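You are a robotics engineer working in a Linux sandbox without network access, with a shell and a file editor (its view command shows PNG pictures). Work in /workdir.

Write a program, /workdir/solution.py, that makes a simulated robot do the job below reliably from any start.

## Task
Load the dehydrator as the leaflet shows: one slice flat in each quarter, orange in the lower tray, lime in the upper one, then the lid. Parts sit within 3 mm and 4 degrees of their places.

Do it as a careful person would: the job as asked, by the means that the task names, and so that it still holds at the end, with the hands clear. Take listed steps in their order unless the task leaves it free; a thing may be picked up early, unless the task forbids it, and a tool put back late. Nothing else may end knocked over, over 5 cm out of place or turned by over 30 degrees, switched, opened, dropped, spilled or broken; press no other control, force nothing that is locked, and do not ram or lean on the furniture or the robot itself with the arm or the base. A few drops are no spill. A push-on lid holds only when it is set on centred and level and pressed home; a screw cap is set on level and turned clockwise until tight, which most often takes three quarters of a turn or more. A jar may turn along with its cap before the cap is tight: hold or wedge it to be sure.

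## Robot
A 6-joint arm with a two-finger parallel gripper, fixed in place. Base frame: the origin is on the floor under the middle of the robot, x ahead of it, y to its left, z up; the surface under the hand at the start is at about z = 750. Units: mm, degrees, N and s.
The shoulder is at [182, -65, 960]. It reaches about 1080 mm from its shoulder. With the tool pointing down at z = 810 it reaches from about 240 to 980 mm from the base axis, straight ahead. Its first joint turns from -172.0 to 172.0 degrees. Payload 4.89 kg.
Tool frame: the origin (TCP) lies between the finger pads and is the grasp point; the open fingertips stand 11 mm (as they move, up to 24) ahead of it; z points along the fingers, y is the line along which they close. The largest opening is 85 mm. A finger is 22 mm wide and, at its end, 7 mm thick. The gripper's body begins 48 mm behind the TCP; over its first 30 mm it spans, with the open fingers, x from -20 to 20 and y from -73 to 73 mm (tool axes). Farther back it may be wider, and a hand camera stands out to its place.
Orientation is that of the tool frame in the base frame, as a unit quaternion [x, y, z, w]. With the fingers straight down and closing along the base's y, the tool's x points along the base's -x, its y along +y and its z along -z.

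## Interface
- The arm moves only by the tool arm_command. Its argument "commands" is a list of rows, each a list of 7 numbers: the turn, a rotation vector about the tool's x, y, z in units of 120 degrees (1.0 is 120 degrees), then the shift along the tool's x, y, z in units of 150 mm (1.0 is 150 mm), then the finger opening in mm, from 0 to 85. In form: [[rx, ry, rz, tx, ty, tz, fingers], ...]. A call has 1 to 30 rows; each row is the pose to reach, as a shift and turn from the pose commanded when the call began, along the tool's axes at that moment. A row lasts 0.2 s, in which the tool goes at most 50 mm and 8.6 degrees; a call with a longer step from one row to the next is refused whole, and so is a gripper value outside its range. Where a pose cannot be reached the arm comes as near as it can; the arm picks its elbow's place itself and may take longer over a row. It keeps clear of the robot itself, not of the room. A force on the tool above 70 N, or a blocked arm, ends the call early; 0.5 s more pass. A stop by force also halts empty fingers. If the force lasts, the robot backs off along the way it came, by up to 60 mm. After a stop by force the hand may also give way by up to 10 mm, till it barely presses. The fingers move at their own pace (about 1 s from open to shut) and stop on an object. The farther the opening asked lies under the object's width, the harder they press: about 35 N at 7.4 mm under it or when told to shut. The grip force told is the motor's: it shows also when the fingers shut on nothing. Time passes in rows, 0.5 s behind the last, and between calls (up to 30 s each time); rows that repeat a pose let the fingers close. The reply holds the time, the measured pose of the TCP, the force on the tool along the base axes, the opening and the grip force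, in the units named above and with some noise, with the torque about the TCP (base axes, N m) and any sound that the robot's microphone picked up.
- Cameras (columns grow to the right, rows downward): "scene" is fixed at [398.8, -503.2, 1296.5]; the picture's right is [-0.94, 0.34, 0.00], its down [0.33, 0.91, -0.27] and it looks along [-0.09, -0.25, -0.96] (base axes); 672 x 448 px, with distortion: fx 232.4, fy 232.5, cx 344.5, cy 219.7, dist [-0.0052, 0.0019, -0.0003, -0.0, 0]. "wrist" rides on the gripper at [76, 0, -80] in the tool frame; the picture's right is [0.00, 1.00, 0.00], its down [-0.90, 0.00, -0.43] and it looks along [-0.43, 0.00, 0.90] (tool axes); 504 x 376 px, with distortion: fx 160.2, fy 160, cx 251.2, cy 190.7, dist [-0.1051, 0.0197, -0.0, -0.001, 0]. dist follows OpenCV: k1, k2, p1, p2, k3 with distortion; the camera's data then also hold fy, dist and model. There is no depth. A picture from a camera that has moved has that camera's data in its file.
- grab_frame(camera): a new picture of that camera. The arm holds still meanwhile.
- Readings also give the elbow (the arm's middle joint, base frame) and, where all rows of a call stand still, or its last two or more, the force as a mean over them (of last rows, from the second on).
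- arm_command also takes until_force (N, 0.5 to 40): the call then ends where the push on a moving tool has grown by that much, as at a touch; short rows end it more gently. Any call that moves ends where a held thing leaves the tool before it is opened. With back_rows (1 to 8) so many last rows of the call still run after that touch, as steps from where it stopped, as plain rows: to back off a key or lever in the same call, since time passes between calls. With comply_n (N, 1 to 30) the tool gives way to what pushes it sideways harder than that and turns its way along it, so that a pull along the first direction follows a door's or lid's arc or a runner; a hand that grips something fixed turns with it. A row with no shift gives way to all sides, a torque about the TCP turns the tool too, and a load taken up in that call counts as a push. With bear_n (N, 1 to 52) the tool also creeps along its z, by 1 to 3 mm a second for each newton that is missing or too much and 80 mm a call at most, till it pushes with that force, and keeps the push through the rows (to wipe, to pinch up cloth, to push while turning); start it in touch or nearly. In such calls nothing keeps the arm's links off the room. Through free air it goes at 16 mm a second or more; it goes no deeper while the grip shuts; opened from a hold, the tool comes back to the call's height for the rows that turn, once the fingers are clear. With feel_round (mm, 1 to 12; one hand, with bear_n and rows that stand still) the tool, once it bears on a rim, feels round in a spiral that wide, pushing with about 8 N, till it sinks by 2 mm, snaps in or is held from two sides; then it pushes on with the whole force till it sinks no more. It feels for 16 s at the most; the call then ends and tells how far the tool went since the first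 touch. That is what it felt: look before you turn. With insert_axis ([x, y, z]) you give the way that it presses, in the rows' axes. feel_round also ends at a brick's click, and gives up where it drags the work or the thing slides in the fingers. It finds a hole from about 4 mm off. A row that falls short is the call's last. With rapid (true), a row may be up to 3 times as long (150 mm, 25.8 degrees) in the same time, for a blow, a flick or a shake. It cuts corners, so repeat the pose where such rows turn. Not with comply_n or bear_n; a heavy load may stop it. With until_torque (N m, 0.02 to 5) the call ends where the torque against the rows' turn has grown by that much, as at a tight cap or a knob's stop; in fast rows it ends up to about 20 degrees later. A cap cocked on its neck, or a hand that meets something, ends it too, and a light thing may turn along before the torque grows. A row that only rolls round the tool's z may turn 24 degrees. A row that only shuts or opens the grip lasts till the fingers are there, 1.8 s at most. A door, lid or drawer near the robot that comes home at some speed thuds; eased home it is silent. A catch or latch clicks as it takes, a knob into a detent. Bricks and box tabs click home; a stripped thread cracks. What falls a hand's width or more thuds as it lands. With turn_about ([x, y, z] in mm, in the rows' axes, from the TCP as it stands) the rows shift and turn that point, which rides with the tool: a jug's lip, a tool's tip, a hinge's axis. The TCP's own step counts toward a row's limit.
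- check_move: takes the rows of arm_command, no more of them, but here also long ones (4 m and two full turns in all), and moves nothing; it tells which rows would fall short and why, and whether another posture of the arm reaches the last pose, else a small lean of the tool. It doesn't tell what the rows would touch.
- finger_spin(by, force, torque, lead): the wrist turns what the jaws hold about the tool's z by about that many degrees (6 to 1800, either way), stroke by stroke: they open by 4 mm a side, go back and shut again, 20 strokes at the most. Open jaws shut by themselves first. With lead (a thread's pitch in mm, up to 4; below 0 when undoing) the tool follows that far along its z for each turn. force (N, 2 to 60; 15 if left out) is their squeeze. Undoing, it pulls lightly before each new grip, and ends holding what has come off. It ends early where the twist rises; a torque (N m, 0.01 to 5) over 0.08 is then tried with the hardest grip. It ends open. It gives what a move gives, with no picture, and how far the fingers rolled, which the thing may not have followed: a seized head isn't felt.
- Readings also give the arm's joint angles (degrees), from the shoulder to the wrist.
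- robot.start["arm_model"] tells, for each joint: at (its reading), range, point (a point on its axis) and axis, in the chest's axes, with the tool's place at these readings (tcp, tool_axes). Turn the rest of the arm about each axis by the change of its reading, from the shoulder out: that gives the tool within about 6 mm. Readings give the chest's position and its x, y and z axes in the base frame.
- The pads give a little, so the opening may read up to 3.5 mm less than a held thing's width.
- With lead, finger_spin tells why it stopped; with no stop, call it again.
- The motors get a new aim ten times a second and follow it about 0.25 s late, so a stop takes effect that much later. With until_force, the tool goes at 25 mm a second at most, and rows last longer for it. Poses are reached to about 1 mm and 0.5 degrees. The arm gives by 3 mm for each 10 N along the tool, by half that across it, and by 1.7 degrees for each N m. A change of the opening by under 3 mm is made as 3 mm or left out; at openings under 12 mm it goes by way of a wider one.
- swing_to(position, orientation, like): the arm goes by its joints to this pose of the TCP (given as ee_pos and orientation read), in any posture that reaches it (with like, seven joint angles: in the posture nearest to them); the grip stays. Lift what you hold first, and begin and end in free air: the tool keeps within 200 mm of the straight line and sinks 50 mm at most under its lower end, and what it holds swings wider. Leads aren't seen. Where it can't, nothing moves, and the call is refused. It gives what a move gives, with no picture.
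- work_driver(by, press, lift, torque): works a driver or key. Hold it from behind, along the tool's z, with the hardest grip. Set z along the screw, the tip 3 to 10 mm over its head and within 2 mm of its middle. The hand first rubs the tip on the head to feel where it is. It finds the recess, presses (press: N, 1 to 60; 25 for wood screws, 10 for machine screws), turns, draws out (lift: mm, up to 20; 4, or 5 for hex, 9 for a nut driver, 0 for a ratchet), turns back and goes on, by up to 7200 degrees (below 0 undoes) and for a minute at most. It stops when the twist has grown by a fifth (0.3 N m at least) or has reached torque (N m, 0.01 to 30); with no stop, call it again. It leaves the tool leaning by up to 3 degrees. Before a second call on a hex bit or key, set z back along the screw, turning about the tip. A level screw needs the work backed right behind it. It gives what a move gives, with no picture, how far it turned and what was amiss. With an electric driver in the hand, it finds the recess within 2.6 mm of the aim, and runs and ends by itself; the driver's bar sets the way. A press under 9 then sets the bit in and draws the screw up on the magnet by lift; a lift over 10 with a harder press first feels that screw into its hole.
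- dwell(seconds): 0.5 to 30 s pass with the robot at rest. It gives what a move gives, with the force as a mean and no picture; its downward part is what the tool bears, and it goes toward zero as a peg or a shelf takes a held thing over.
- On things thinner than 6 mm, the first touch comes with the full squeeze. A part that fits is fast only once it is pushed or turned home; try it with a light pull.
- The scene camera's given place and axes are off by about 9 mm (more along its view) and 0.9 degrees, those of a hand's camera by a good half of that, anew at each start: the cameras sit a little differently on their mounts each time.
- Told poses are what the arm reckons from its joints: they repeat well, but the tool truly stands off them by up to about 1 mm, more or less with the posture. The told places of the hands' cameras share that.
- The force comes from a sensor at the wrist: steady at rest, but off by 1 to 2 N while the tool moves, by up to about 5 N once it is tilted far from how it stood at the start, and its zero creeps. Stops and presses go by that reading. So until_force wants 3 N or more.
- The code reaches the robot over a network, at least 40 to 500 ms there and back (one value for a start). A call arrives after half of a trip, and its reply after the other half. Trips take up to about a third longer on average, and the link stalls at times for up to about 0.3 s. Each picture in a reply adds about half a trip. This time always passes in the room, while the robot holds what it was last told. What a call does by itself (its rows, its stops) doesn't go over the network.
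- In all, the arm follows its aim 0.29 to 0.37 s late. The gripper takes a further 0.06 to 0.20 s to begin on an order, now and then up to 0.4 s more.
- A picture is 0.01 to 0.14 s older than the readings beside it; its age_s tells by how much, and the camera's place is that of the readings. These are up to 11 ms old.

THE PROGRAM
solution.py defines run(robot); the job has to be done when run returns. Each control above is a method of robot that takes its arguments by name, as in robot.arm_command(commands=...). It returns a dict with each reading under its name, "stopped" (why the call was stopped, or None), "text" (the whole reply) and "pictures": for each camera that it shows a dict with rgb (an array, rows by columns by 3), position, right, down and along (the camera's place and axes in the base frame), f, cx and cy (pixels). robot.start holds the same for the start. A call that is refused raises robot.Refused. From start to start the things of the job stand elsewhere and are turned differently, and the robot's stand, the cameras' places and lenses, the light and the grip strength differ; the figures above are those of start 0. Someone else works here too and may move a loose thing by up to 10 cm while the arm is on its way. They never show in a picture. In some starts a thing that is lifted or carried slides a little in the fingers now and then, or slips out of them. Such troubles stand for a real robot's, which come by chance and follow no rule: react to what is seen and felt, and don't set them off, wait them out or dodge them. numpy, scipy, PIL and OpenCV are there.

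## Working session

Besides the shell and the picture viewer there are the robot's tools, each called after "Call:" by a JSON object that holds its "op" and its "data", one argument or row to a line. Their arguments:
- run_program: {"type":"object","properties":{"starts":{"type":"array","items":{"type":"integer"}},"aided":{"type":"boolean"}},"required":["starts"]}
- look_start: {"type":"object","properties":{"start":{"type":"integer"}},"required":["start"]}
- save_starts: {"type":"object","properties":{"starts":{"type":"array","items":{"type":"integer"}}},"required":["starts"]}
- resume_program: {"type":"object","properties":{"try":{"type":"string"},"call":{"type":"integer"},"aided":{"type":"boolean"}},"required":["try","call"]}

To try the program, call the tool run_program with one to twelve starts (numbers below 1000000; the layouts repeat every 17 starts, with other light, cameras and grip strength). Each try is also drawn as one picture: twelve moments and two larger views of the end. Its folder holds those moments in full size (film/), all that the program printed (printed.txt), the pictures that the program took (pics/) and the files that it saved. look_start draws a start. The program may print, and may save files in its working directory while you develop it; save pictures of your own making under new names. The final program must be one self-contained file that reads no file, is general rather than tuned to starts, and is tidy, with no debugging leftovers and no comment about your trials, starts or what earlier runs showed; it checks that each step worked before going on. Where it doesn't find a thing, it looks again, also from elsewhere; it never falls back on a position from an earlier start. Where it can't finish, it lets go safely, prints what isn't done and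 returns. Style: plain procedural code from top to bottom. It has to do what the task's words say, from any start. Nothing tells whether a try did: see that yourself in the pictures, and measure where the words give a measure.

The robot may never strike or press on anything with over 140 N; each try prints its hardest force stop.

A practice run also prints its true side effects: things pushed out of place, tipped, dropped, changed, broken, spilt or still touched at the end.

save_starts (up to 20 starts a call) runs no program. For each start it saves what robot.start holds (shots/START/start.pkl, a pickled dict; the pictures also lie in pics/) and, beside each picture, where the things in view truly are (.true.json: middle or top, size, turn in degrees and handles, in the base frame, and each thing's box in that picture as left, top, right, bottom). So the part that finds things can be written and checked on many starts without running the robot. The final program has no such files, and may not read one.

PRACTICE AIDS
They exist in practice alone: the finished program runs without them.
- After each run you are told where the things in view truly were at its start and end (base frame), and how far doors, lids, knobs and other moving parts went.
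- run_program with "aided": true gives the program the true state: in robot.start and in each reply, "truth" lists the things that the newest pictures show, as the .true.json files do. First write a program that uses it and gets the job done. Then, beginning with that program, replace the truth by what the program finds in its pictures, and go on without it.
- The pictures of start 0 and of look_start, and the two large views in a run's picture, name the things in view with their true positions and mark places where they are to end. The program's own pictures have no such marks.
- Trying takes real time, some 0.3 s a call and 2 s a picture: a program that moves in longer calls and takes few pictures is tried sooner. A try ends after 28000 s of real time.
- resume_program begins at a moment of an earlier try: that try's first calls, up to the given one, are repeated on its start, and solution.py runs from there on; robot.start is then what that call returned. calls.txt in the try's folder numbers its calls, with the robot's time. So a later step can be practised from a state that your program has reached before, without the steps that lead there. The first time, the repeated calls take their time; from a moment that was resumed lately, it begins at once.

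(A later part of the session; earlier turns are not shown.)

View /tmp/m0.png

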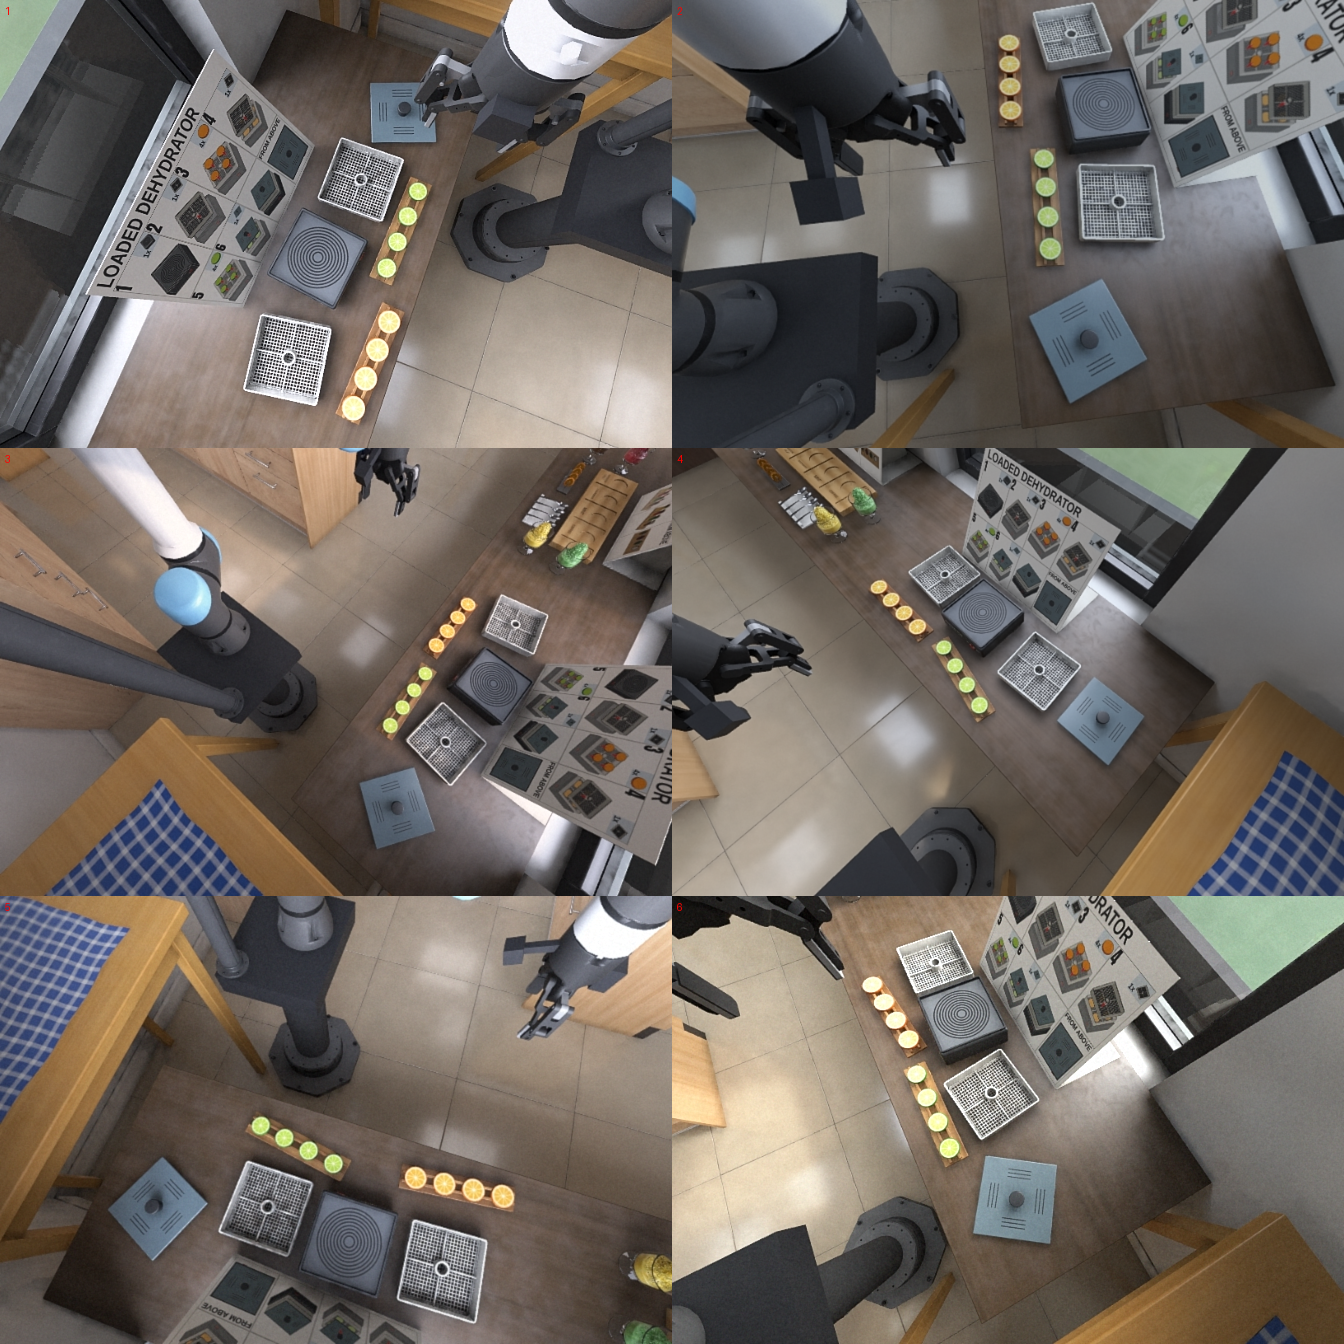

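View /tmp/m1.png

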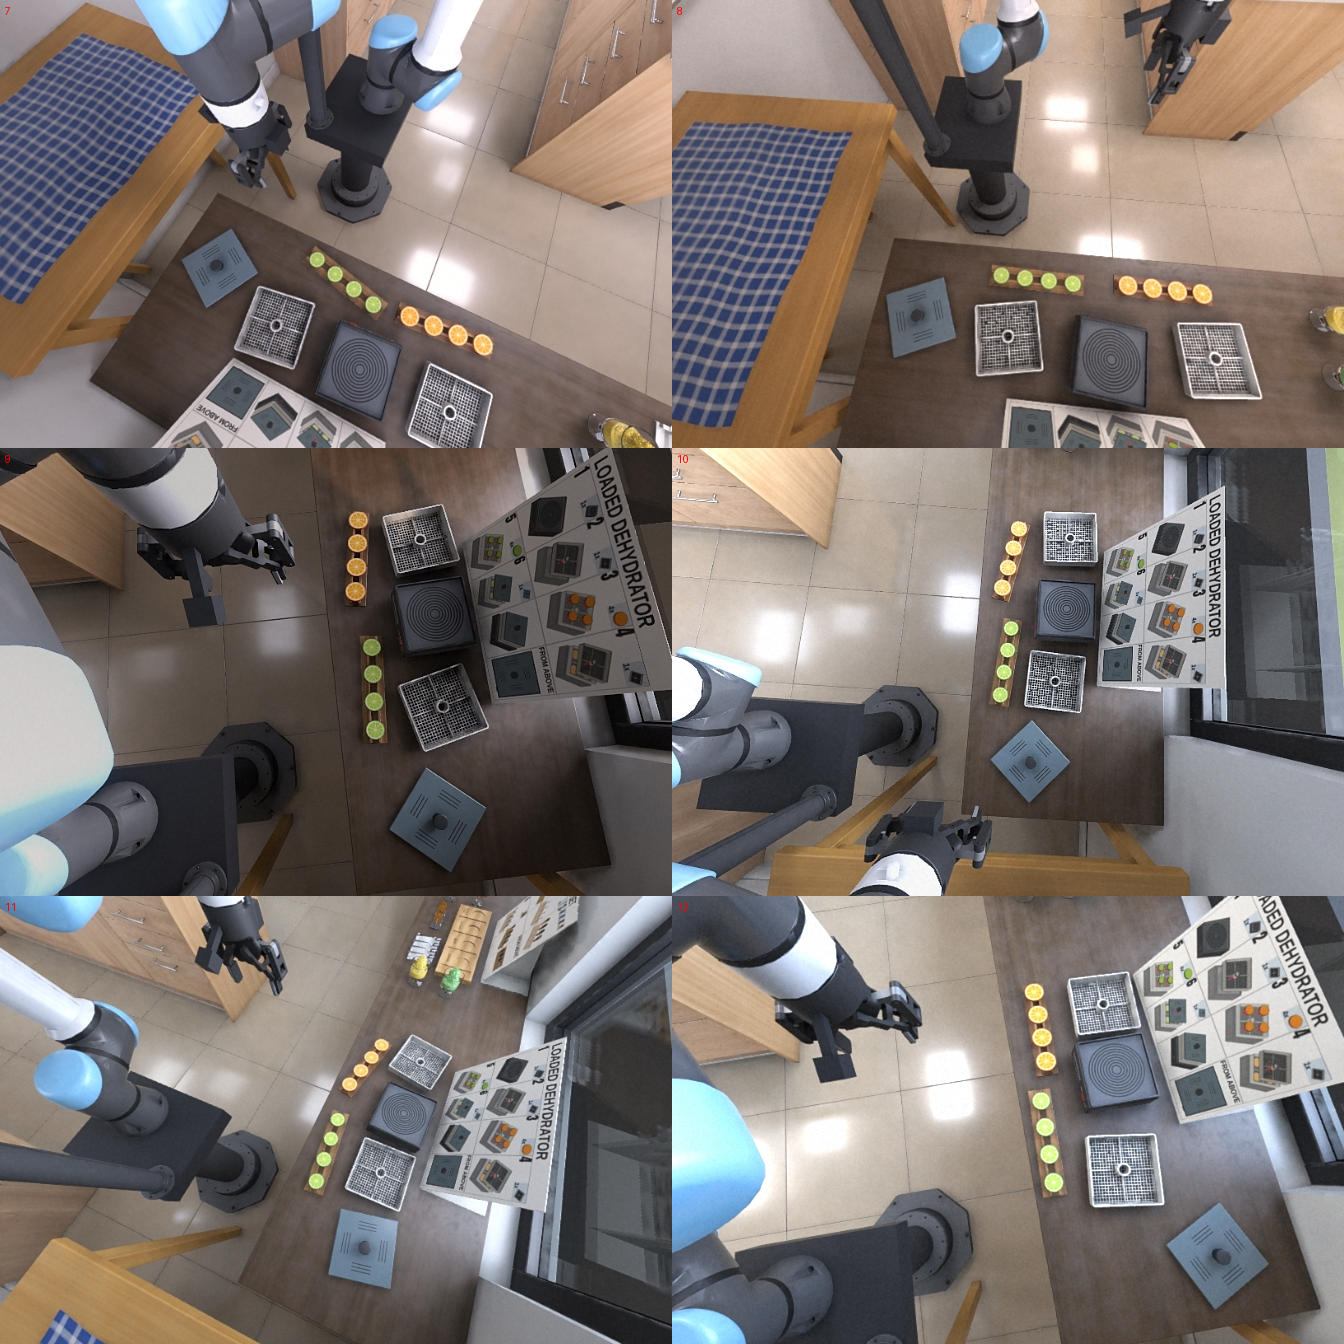

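View /tmp/m2.png

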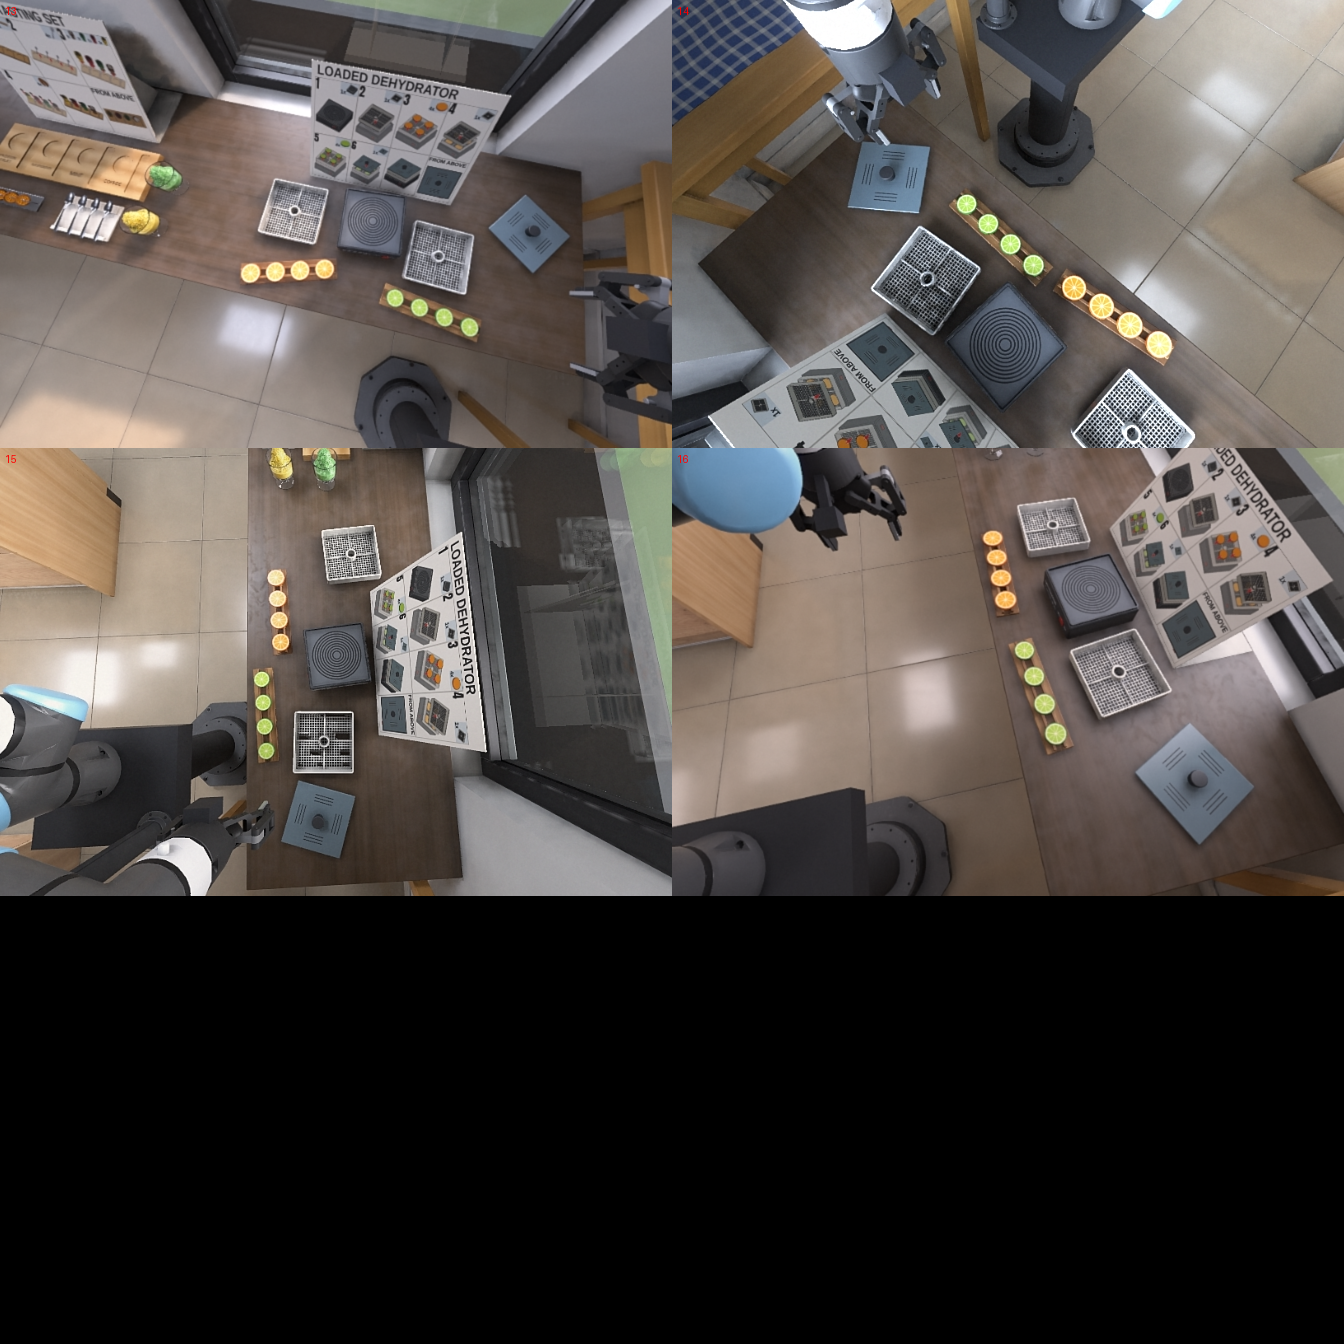

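Call:
{"op": "look_start", "data": {
  "start": 1
}}

```text
clock: 0.0
ee_pos: [202.9, -579.7, 1112.9]
orientation: [0.0, 1.0, 0.0, 0.0]
wrist_force: [0.0, 0.0, 0.0]
moment: [0.0, 0.0, 0.0]
gripper_width: 85.1
grip_force: 0.0
joint angles: [-89.1, 12.2, 0.0, 80.8, 93.0, 90.0, -89.1]
elbow: [68.1, -90.0, 1375.0]
chest position: [-0.1, -0.2, 960.0]
chest axes: [[1.0, 0.0, 0.0], [0.0, 1.0, 0.0], [0.0, 0.0, 1.0]]
pictures: runs/002_start1/pics/000_scene.png, runs/002_start1/pics/000_wrist.png
```

View /workdir/runs/002_start1/pics/000_scene.png

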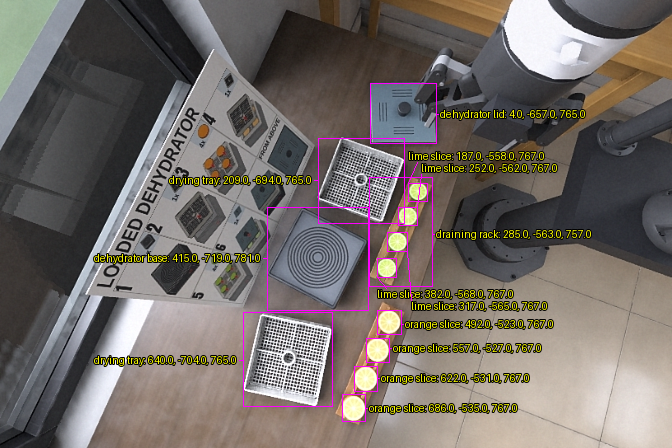

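View /workdir/runs/002_start1/pics/000_wrist.png

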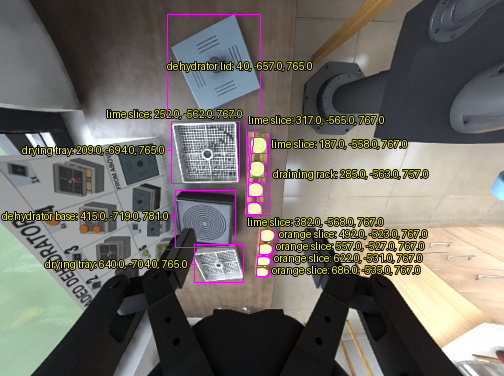

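```bash
mkdir -p /workdir/dev; cd /workdir; cat > dev/common.py <<'EOF'
import numpy as np, pickle, time
from scipy.spatial.transform import Rotation as Rot

def down(yaw, pitch=0.0):
    """tool pointing down, its x axis (camera side) at heading yaw"""
    c, s = np.cos(np.radians(yaw)), np.sin(np.radians(yaw))
    R = np.array([[c, s, 0], [s, -c, 0], [0, 0, -1.0]])
    return R @ Rot.from_euler('y', pitch, degrees=True).as_matrix()

class S: pass
def init(robot):
    S.r = robot.start
    S.p = np.array(robot.start['ee_pos'], float); S.R = Rot.from_quat(robot.start['orientation']).as_matrix(); S.g = 85
    S.shots = []
def move(robot, p, R=None, g=None, step=40, hold=0, **kw):
    p = np.array(p, float); R = S.R if R is None else R; g = S.g if g is None else g
    d = S.R.T @ (p - S.p); rv = np.degrees(Rot.from_matrix(S.R.T @ R).as_rotvec())
    n = int(max(1, np.ceil(np.linalg.norm(d) / step), np.ceil(np.linalg.norm(rv) / 8)))
    if n + hold > 30:
        move(robot, (p + S.p) / 2, S.R @ Rot.from_rotvec(np.radians(rv / 2)).as_matrix(), g, step, **kw)
        return move(robot, p, R, g, step, hold, **kw)
    rows = [list(rv / 120 * min(1, i / n)) + list(d / 150 * min(1, i / n)) + [g] for i in range(1, n + hold + 1)]
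    r = robot.arm_command(commands=[[float(v) for v in x] for x in rows], **kw)
    S.r = r; S.g = g
    if r['stopped']:
        S.p = np.array(r['ee_pos'], float); S.R = Rot.from_quat(r['orientation']).as_matrix()
    else:
        S.p, S.R = p, R
    print('move', np.round(p, 1), g, '->', r['ee_pos'], r['orientation'], 'F', r['wrist_force'], 'w', r['gripper_width'], r['grip_force'], r['stopped'], list(r.get('pictures', {})), 't', r['clock'])
    return r
def shot(robot, name, cam='wrist'):
    r = robot.grab_frame(camera=cam)
    S.shots.append((name, r['pictures'][cam], {k: v for k, v in r.items() if k != 'pictures'}))
    return r
def save():
    pickle.dump(S.shots, open('shots.pkl', 'wb'))
EOF
cat > dev/e1.py <<'EOF'
def run(robot):
    init(robot)
    T = robot.start['truth']
    print(type(T), T)
    r = move(robot, [300, -600, 1050], down(180))
    print(r['text']); print(r.keys())
    r = shot(robot, 'over'); print(r['text']); print(r.keys())
    # camera towards the robot, looking at the leaflet
    move(robot, [415, -600, 1000], down(90)); shot(robot, 'over90')
    move(robot, [415, -719, 900], down(90)); shot(robot, 'base'); shot(robot, 'base_s', 'scene')
    move(robot, [415, -719, 850], down(90)); shot(robot, 'base2')
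    move(robot, [415, -719, 900], down(90))
    move(robot, [209, -694, 900], down(90)); shot(robot, 'tray')
    move(robot, [209, -694, 810], down(90)); shot(robot, 'tray2')
    move(robot, [209, -694, 900], down(90))
    move(robot, [4, -657, 900], down(90)); shot(robot, 'lid')
    move(robot, [4, -657, 810], down(90)); shot(robot, 'lid2')
    move(robot, [4, -657, 900], down(90))
    move(robot, [252, -562, 900], down(90)); shot(robot, 'lime')
    move(robot, [252, -562, 810], down(90)); shot(robot, 'lime2')
    move(robot, [252, -562, 950], down(90))
    move(robot, [415, -600, 950], down(90, -40)); shot(robot, 'leaf')
    print(S.r['text'])
    save()
EOF
cat dev/common.py dev/e1.py > solution.py
```

```text
(no output)
```

Call:
{"op": "run_program", "data": {
  "starts": [1],
  "aided": true
}}

```text
start 1: the program ran to its end; ended at 31 s after 27 calls; force stops 0; side effects: none; picture: runs/003_start1/film.png
truly, at the start (base frame, mm): dehydrator base middle [415.0, -719.0, 781.0], turned 174.0 degrees; drying tray middle [640.0, -704.0, 765.0], turned -171.0 degrees; orange slice middle [686.0, -535.0, 767.0], turned 176.0 degrees; orange slice middle [622.0, -531.0, 767.0], turned -144.0 degrees; orange slice middle [557.0, -527.0, 767.0], turned -104.0 degrees; orange slice middle [492.0, -523.0, 767.0], turned -64.0 degrees; drying tray middle [209.0, -694.0, 765.0], turned -180.0 degrees; lime slice middle [382.0, -568.0, 767.0], turned 177.0 degrees; lime slice middle [317.0, -565.0, 767.0], turned -143.0 degrees; lime slice middle [252.0, -562.0, 767.0], turned -103.0 degrees; lime slice middle [187.0, -558.0, 767.0], turned -63.0 degrees; dehydrator lid middle [4.0, -657.0, 765.0], turned 111.0 degrees; draining rack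 middle [285.0, -563.0, 757.0], turned 177.0 degrees
truly, at the end (base frame, mm): dehydrator base middle [415.0, -719.0, 781.0], turned 174.0 degrees; drying tray middle [640.0, -704.0, 765.0], turned -171.0 degrees; orange slice middle [686.0, -535.0, 767.0], turned 176.0 degrees; orange slice middle [622.0, -531.0, 767.0], turned -144.0 degrees; orange slice middle [557.0, -527.0, 767.0], turned -104.0 degrees; orange slice middle [492.0, -523.0, 767.0], turned -64.0 degrees; drying tray middle [209.0, -694.0, 765.0], turned -180.0 degrees; lime slice middle [382.0, -568.0, 767.0], turned 177.0 degrees; lime slice middle [317.0, -565.0, 767.0], turned -143.0 degrees; lime slice middle [252.0, -562.0, 767.0], turned -103.0 degrees; lime slice middle [187.0, -558.0, 767.0], turned -63.0 degrees; dehydrator lid middle [4.0, -657.0, 765.0], turned 111.0 degrees; draining rack middle [285.0, -563.0, 757.0], turned 177.0 degrees; draining rack middle [589.0, -529.0, 757.0], turned 176.0 degrees; leaflet middle [370.0, -934.0, 883.0], turned 178.0 degrees
ck', 'ee_pos', 'orientation', 'wrist_force', 'moment', 'gripper_width', 'grip_force', 'joint angles', 'elbow', "joints allow a turn about the tool's z of", 'chest position', 'chest axes', 'truth', 'pictures'])
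taken
dict_keys(['stopped', 'text', 'taken', 'truth', 'pictures'])
move [ 415. -600. 1000.] 85 -> [415.3, -599.8, 1000.0] [0.708, 0.706, -0.001, -0.001] F [-0.2, -0.3, -0.9] w 85.1 0.1 None [] t 5.2
move [ 415. -719.  900.] 85 -> [414.9, -719.2, 900.3] [0.708, 0.706, 0.001, -0.001] F [0.1, -0.2, 0.1] w 85.1 0.0 None [] t 7.4
move [ 415. -719.  850.] 85 -> [414.8, -718.9, 850.5] [0.708, 0.706, 0.001, -0.001] F [0.1, 0.1, 1.0] w 85.1 0.0 None [] t 9.4
move [ 415. -719.  900.] 85 -> [414.8, -718.9, 900.0] [0.708, 0.706, 0.0, 0.0] F [-0.3, -0.6, -0.4] w 85.1 0.1 None [] t 11.0
move [ 209. -694.  900.] 85 -> [208.4, -693.8, 900.0] [0.708, 0.706, 0.001, 0.001] F [0.1, -0.8, 0.0] w 85.1 0.1 None [] t 13.3
move [ 209. -694.  810.] 85 -> [208.9, -694.0, 809.7] [0.708, 0.706, 0.001, -0.001] F [0.8, 0.0, 0.3] w 85.1 0.2 None [] t 15.2
move [ 209. -694.  900.] 85 -> [208.9, -693.7, 899.9] [0.708, 0.706, 0.0, 0.0] F [0.4, -1.0, 0.0] w 85.1 0.0 None [] t 17.0
move [   4. -657.  900.] 85 -> [3.8, -656.9, 899.9] [0.708, 0.707, 0.0, 0.001] F [0.1, 0.1, -0.6] w 85.1 0.1 None [] t 19.2
move [   4. -657.  810.] 85 -> [4.0, -656.9, 810.2] [0.708, 0.707, 0.0, 0.0] F [-0.7, -1.3, -0.2] w 85.1 0.1 None [] t 21.0
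move [   4. -657.  900.] 85 -> [4.0, -656.9, 900.2] [0.708, 0.707, 0.0, 0.0] F [-0.3, -1.0, 0.0] w 85.1 0.0 None [] t 22.9
move [ 252. -562.  900.] 85 -> [252.0, -561.8, 900.2] [0.708, 0.706, -0.001, 0.0] F [-0.8, -0.3, 0.4] w 85.1 0.0 None [] t 25.2
move [ 252. -562.  810.] 85 -> [251.8, -562.3, 809.9] [0.708, 0.706, 0.001, 0.0] F [0.5, -0.8, 0.2] w 85.1 0.2 None [] t 27.1
move [ 252. -562.  950.] 85 -> [251.9, -561.6, 950.3] [0.708, 0.707, -0.001, 0.001] F [-0.1, -0.1, -0.9] w 85.1 0.1 None [] t 29.1
move [ 415. -600.  950.] 85 -> [415.1, -599.7, 950.0] [0.666, 0.664, -0.241, 0.239] F [1.7, -0.8, -1.1] w 85.1 0.0 None [] t 31.0
clock: 31.0
ee_pos: [415.1, -599.7, 950.0]
orientation: [0.666, 0.664, -0.241, 0.239]
wrist_force: [1.7, -0.8, -1.1]
moment: [0.09, 0.17, -0.13]
gripper_width: 85.1
grip_force: 0.0
joint angles: [-65.0, 26.0, 0.0, 106.8, 169.6, 105.8, 19.9]
elbow: [145.0, -166.1, 1342.0]
joints allow a turn about the tool's z of: [150.0, -190.0]
chest position: [0.0, -0.2, 960.0]
chest axes: [[1.0, 0.0001, -0.0001], [-0.0001, 1.0, 0.0], [0.0001, 0.0, 1.0]]
```

```bash
cd /workdir; ls runs/003_start1 runs/003_start1/pics; head -c 3500 runs/003_start1/printed.txt; cat runs/003_start1/calls.txt | head -8;  python3 -c "
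from PIL import Image
import pickle
sh=pickle.load(open('runs/003_start1/shots.pkl','rb'))
for n,p,r in sh: Image.fromarray(p['rgb']).resize((p['rgb'].shape[1]*3,p['rgb'].shape[0]*3),Image.LANCZOS).save(f'/tmp/{n}.png'); print(n)
"
```

```text
runs/003_start1:
calls.txt
film
film.png
pics
printed.txt
shots.pkl
solution.py

runs/003_start1/pics:
000_scene.json
000_scene.png
000_wrist.json
000_wrist.png
002_wrist.json
002_wrist.png
005_wrist.json
005_wrist.png
007_wrist.json
007_wrist.png
008_scene.json
008_scene.png
010_wrist.json
010_wrist.png
014_wrist.json
014_wrist.png
016_wrist.json
016_wrist.png
020_wrist.json
020_wrist.png
022_wrist.json
022_wrist.png
026_wrist.json
026_wrist.png
028_wrist.json
028_wrist.png
032_wrist.json
032_wrist.png
<class 'list'> [{'name': 'dehydrator base', 'centre': [415.0, -719.0, 781.0], 'size': [168.0, 170.0, 62.0], 'yaw': 174.0, 'tilt': 0, 'foot_top_z': [750.0, 812.0]}, {'name': 'drying tray', 'centre': [640.0, -704.0, 765.0], 'size': [160.0, 160.0, 30.0], 'yaw': -171.0, 'tilt': 0, 'foot_top_z': [750.0, 780.0]}, {'name': 'orange slice', 'centre': [686.0, -535.0, 767.0], 'size': [50.0, 50.0, 6.0], 'yaw': 176.0, 'tilt': 0, 'foot_top_z': [764.0, 770.0]}, {'name': 'orange slice', 'centre': [622.0, -531.0, 767.0], 'size': [50.0, 50.0, 6.0], 'yaw': -144.0, 'tilt': 0, 'foot_top_z': [764.0, 770.0]}, {'name': 'orange slice', 'centre': [557.0, -527.0, 767.0], 'size': [50.0, 50.0, 6.0], 'yaw': -104.0, 'tilt': 0, 'foot_top_z': [764.0, 770.0]}, {'name': 'orange slice', 'centre': [492.0, -523.0, 767.0], 'size': [50.0, 50.0, 6.0], 'yaw': -64.0, 'tilt': 0, 'foot_top_z': [764.0, 770.0]}, {'name': 'drying tray', 'centre': [209.0, -694.0, 765.0], 'size': [160.0, 160.0, 30.0], 'yaw': -180.0, 'tilt': 0, 'foot_top_z': [750.0, 780.0]}, {'name': 'lime slice',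 'centre': [382.0, -568.0, 767.0], 'size': [44.0, 44.0, 6.0], 'yaw': 177.0, 'tilt': 0, 'foot_top_z': [764.0, 770.0]}, {'name': 'lime slice', 'centre': [317.0, -565.0, 767.0], 'size': [44.0, 44.0, 6.0], 'yaw': -143.0, 'tilt': 0, 'foot_top_z': [764.0, 770.0]}, {'name': 'lime slice', 'centre': [252.0, -562.0, 767.0], 'size': [44.0, 44.0, 6.0], 'yaw': -103.0, 'tilt': 0, 'foot_top_z': [764.0, 770.0]}, {'name': 'lime slice', 'centre': [187.0, -558.0, 767.0], 'size': [44.0, 44.0, 6.0], 'yaw': -63.0, 'tilt': 0, 'foot_top_z': [764.0, 770.0]}, {'name': 'dehydrator lid', 'centre': [4.0, -657.0, 765.0], 'size': [160.0, 160.0, 30.0], 'yaw': 111.0, 'tilt': 0, 'foot_top_z': [750.0, 780.0]}, {'name': 'draining rack', 'centre': [285.0, -563.0, 757.0], 'size': [260.0, 56.0, 14.0], 'yaw': 177.0, 'tilt': 0, 'foot_top_z': [750.0, 764.0]}]
move [ 300. -600. 1050.] 85 -> [300.4, -600.0, 1049.6] [0.0, 1.0, 0.0, -0.001] F [-0.2, 0.1, 0.0] w 85.1 0.1 None [] t 1.4
clock: 1.4
ee_pos: [300.4, -600.0, 1049.6]
orientation: [0.0, 1.0, 0.0, -0.001]
wrist_force: [-0.2, 0.1, 0.0]
moment: [-0.04, -0.02, -0.01]
gripper_width: 85.1
grip_force: 0.1
joint angles: [-80.1, 20.2, 0.0, 79.7, 99.8, 90.1, -80.1]
elbow: [91.9, -143.1, 1358.9]
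joints allow a turn about the tool's z of: [250.0, -90.0]
chest position: [-0.1, -0.2, 960.0]
chest axes: [[1.0, 0.0001, 0.0], [-0.0001, 1.0, 0.0], [0.0, 0.0, 1.0]]
dict_keys(['stopped', 'text', 'clock', 'ee_pos', 'orientation', 'wrist_force', 'moment', 'gripper_width', 'grip_force', 'joint angles', 'elbow', "joints allow a turn about the tool's z of", 'chest position', 'chest axes', 'truth', 'pictures'])
taken
dict_keys(['stopped', 'text', 'taken', 'truth', 'pictures'])
move [ 415. -600. 1000.] 85 -> [415.3, -599.8, 1000.0] [0.708, 0.706, -0.001, -0.001] F [-0.2, -0.3, -0.9] w 85.1 0.1 None [] t 5.2
move [ 415. -719.  900.] 85 -> [414.9, -719.2, 900.3] [0.708, 0.706, 0.001, -0.001] F [0.1, -0.2, 0.1] w 85.1 0.0 None [] t 7.4
move [ 415. -719.  850.] 85 -> [414.8, -718.9, 850.5] [0.708, 0.706, 0.001, -0.001] F [0.1, 0.1, 1.0] w 85.1 0.0 None [] t 9.4
move [ 415. -719.  900.] 85 -> [414.8, -718.9, 900.0] [0.708, 0.706, 0.0, 0.0] F [-0.3, -0.6, -0.4] w 85.1 0.1 None [] t 11.0
move [ 209. -694.  900.] 85 -> [208.4, -693.8, 900.0] [0.708, 0.706, 0.001, 0.001] F [0.1, -0.8, 0.0] w 85.1 0.1 None [] t 13.3
move [ 209. -694.  810.] 85 -> [208.9, -694.0, 809.7] [0.708, 0.706, 0.001, -0.001] F [0.8, 0.0, 0.3] w 85.1 0.2 None []1 1.4 s arm_command
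2 1.7 s grab_frame
3 5.2 s arm_command
4 5.4 s grab_frame
5 7.4 s arm_command
6 7.6 s grab_frame
7 7.9 s grab_frame
8 9.4 s arm_command
over
over90
base
base_s
base2
tray
tray2
lid
lid2
lime
lime2
leaf
```

View /workdir/runs/003_start1/film.png

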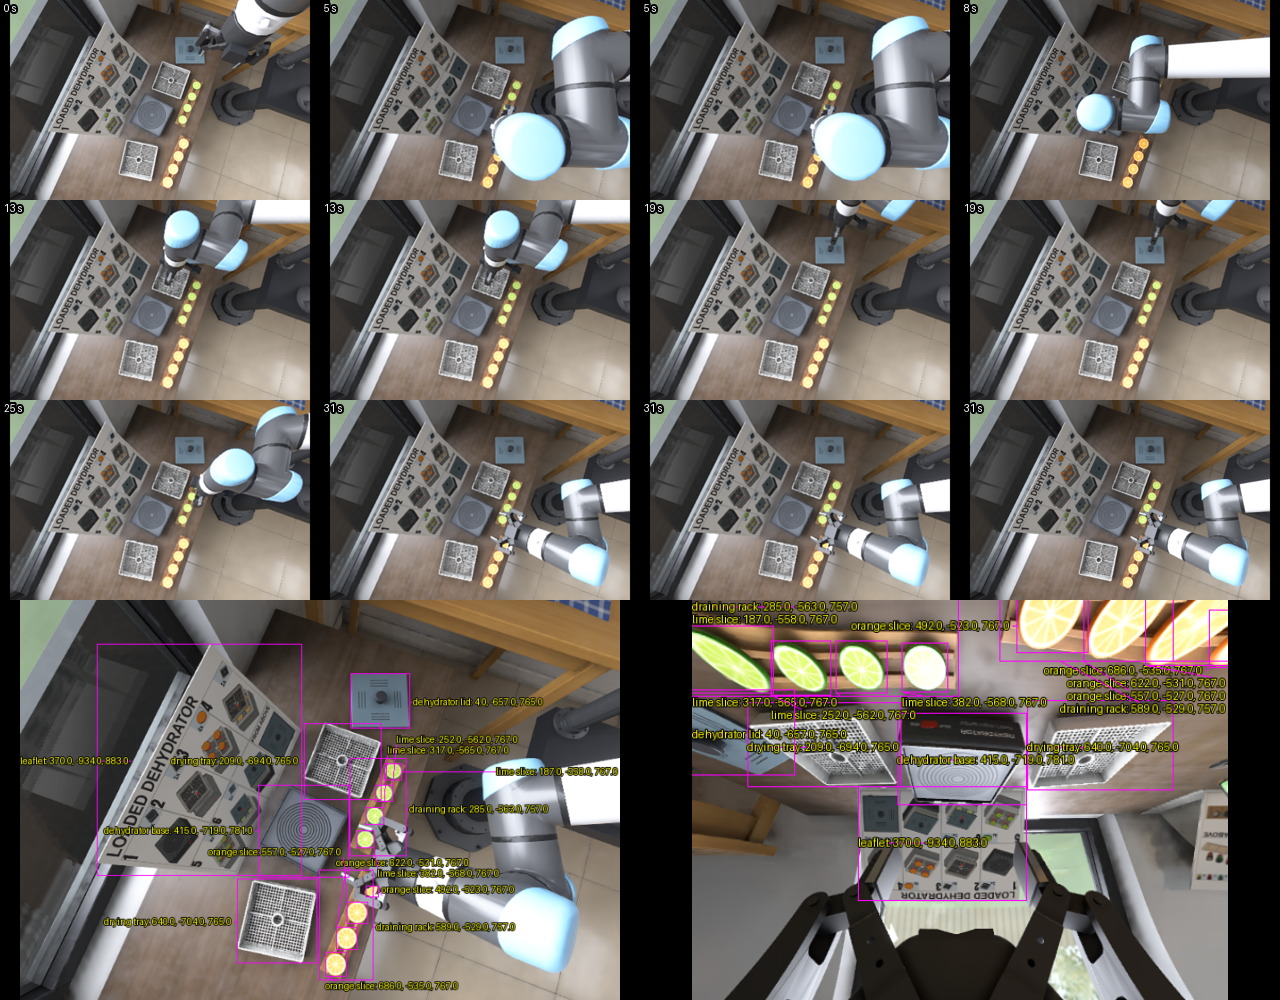

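View /tmp/tray2.png

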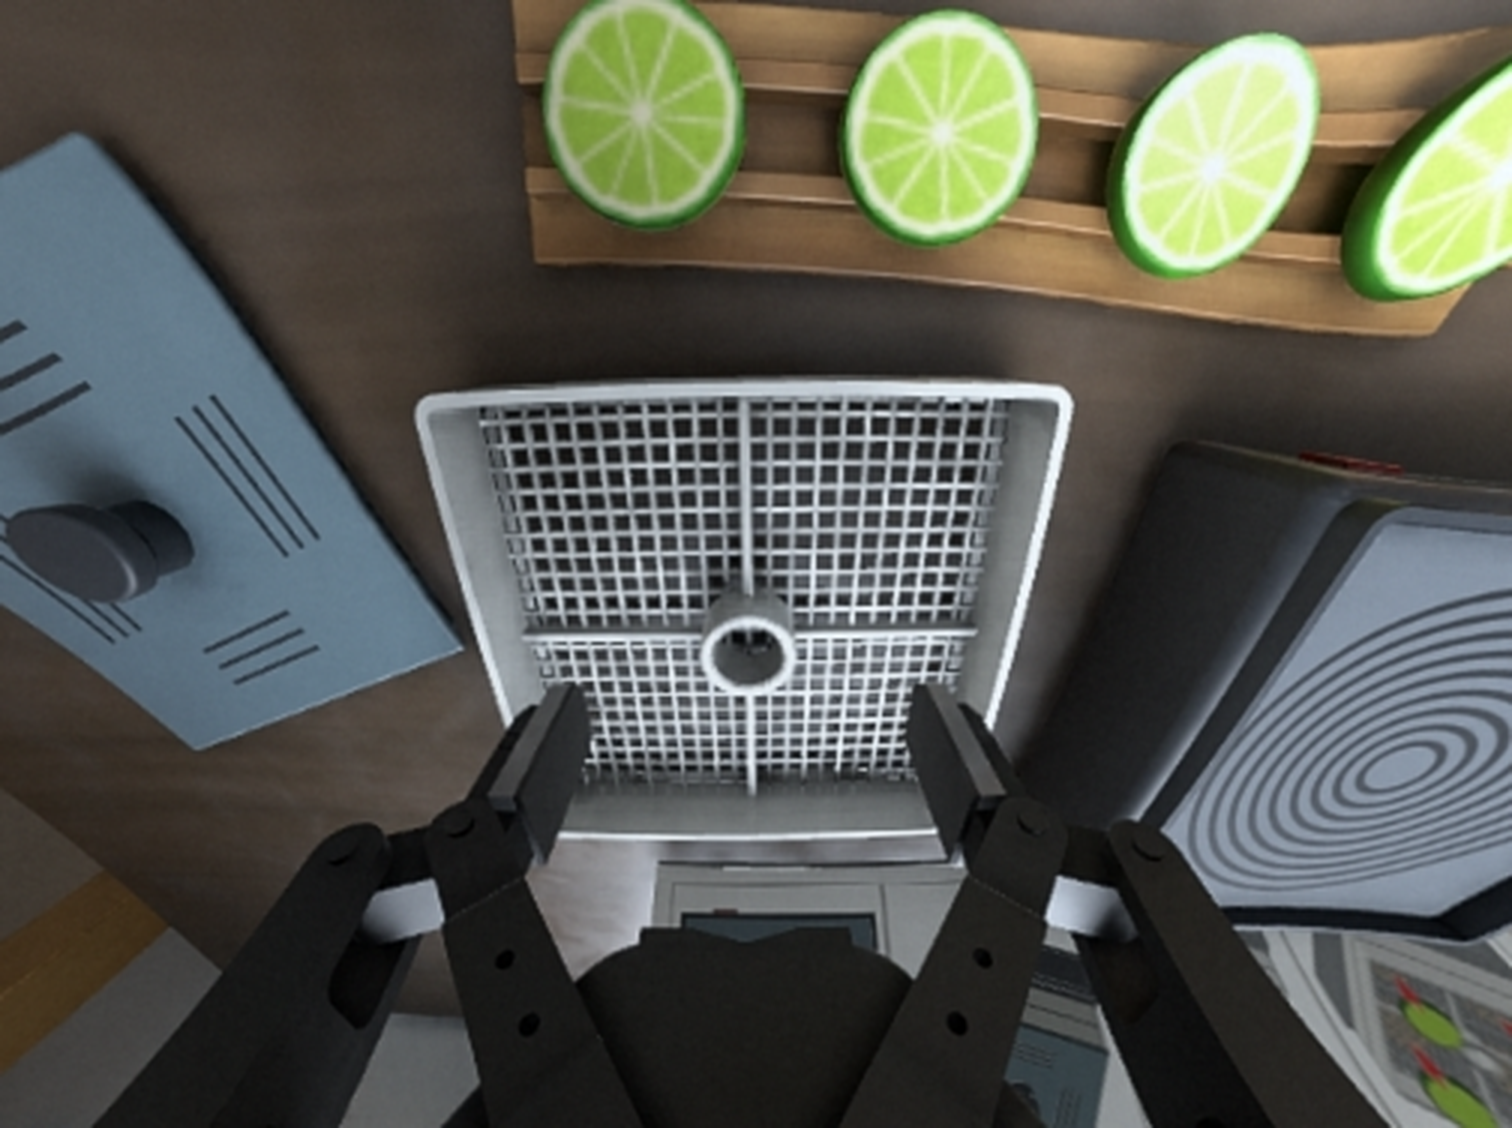

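View /tmp/base2.png

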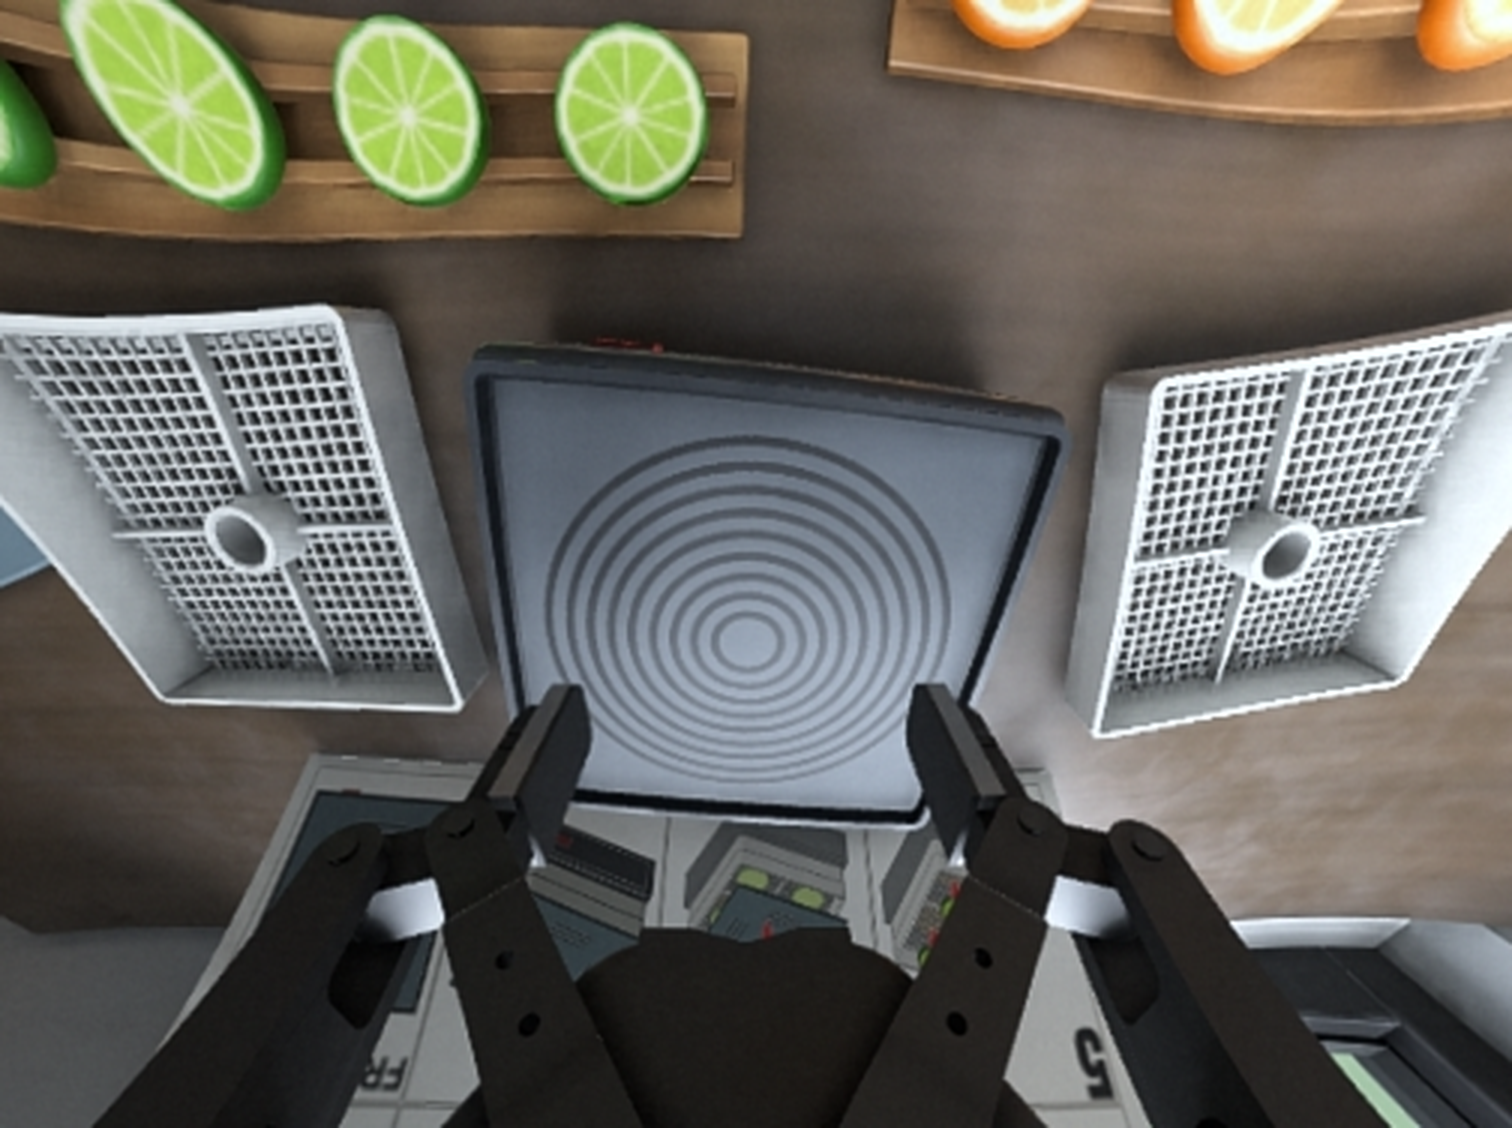

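```bash
cd /workdir; python3 -c "
from PIL import Image
import pickle
sh={n:p for n,p,r in pickle.load(open('runs/003_start1/shots.pkl','rb'))}
M=Image.new('RGB',(504*3,376*2))
for j,n in enumerate(['over90','base','tray','lid2','lime','lime2']): M.paste(Image.fromarray(sh[n]['rgb']),((j%3)*504,(j//3)*376))
M.save('/tmp/a.png')
"; grep -o "{'name': 'leaflet[^}]*}" -r runs/003_start1/printed.txt | head -1
```

```text
(no output)
```

View /tmp/a.png

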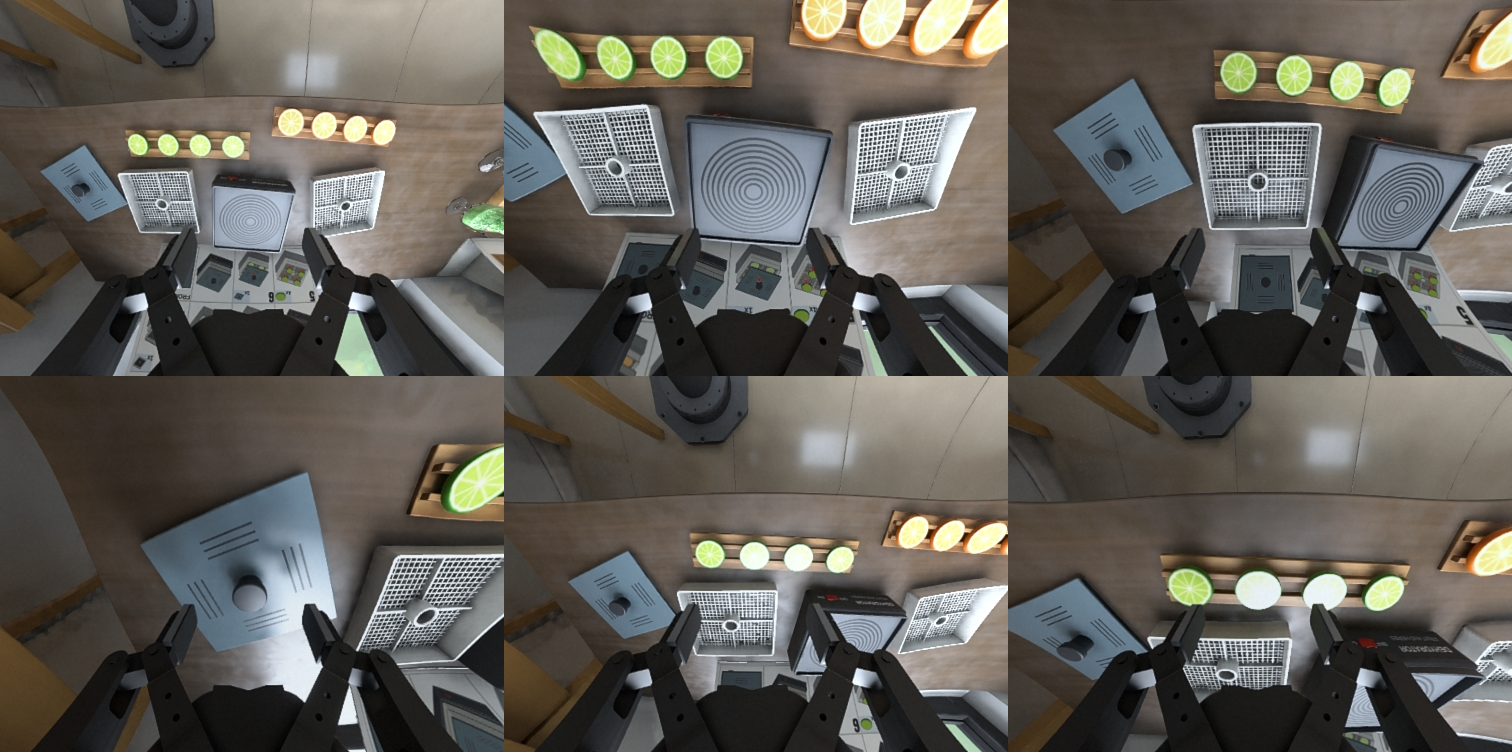

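```bash
cd /workdir; cat > dev/e2.py <<'EOF'
def touch(robot, x, y, z0, z1, g, yaw=90, name=''):
    move(robot, [x, y, z0 + 25], down(yaw), g, hold=3)
    move(robot, [x, y, z0], down(yaw), g)
    r = move(robot, [x, y, z1], step=1.0, until_force=4)
    print('TOUCH', name, g, r['ee_pos'], r['wrist_force'], r['stopped'])
    move(robot, [x, y, z0 + 25], down(yaw), g)
def run(robot):
    init(robot)
    move(robot, [415, -600, 1050], down(90))
    move(robot, [415, -700, 980], down(90, -40)); r = shot(robot, 'leaf1')
    print([t for t in r['truth'] if t['name'] == 'leaflet'])
    move(robot, [330, -850, 990], down(90, -35)); shot(robot, 'leaf2')
    move(robot, [415, -600, 1000], down(90, -35))
    move(robot, [415, -600, 1000], down(-90+360-100))
    move(robot, [415, -600, 1000], down(90))
    # side views
    move(robot, [60, -450, 850], down(90, -60))
    move(robot, [60, -500, 765], down(90, -70)); shot(robot, 'side1')
    move(robot, [60, -450, 850], down(90, -60))
    move(robot, [60, -500, 900], down(90))
    for g in (85, 60, 50, 44, 26, 0):
        touch(robot, 90, -520, 785, 755, g, name='table')
    move(robot, [90, -520, 900])
    move(robot, [415, -719, 900])
    touch(robot, 415, -719, 845, 816, 0, name='base floor')
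    move(robot, [415, -719, 900])
    move(robot, [209, -694, 900])
    touch(robot, 209+40, -694+40, 795, 766, 0, name='tray floor')
    touch(robot, 209+40, -694, 795, 766, 0, name='tray rib')
    touch(robot, 209, -694, 815, 786, 0, name='tray hub')
    touch(robot, 209, -694+79, 815, 786, 0, name='tray wall')
    move(robot, [209, -694, 900])
    move(robot, [4, -657, 900])
    touch(robot, 4, -657, 815, 786, 0, name='knob')
    touch(robot, 44, -657, 795, 766, 0, name='lid plate')
    move(robot, [4, -657, 900])
    save()
EOF
cat dev/common.py dev/e2.py > solution.py
```

```text
(no output)
```

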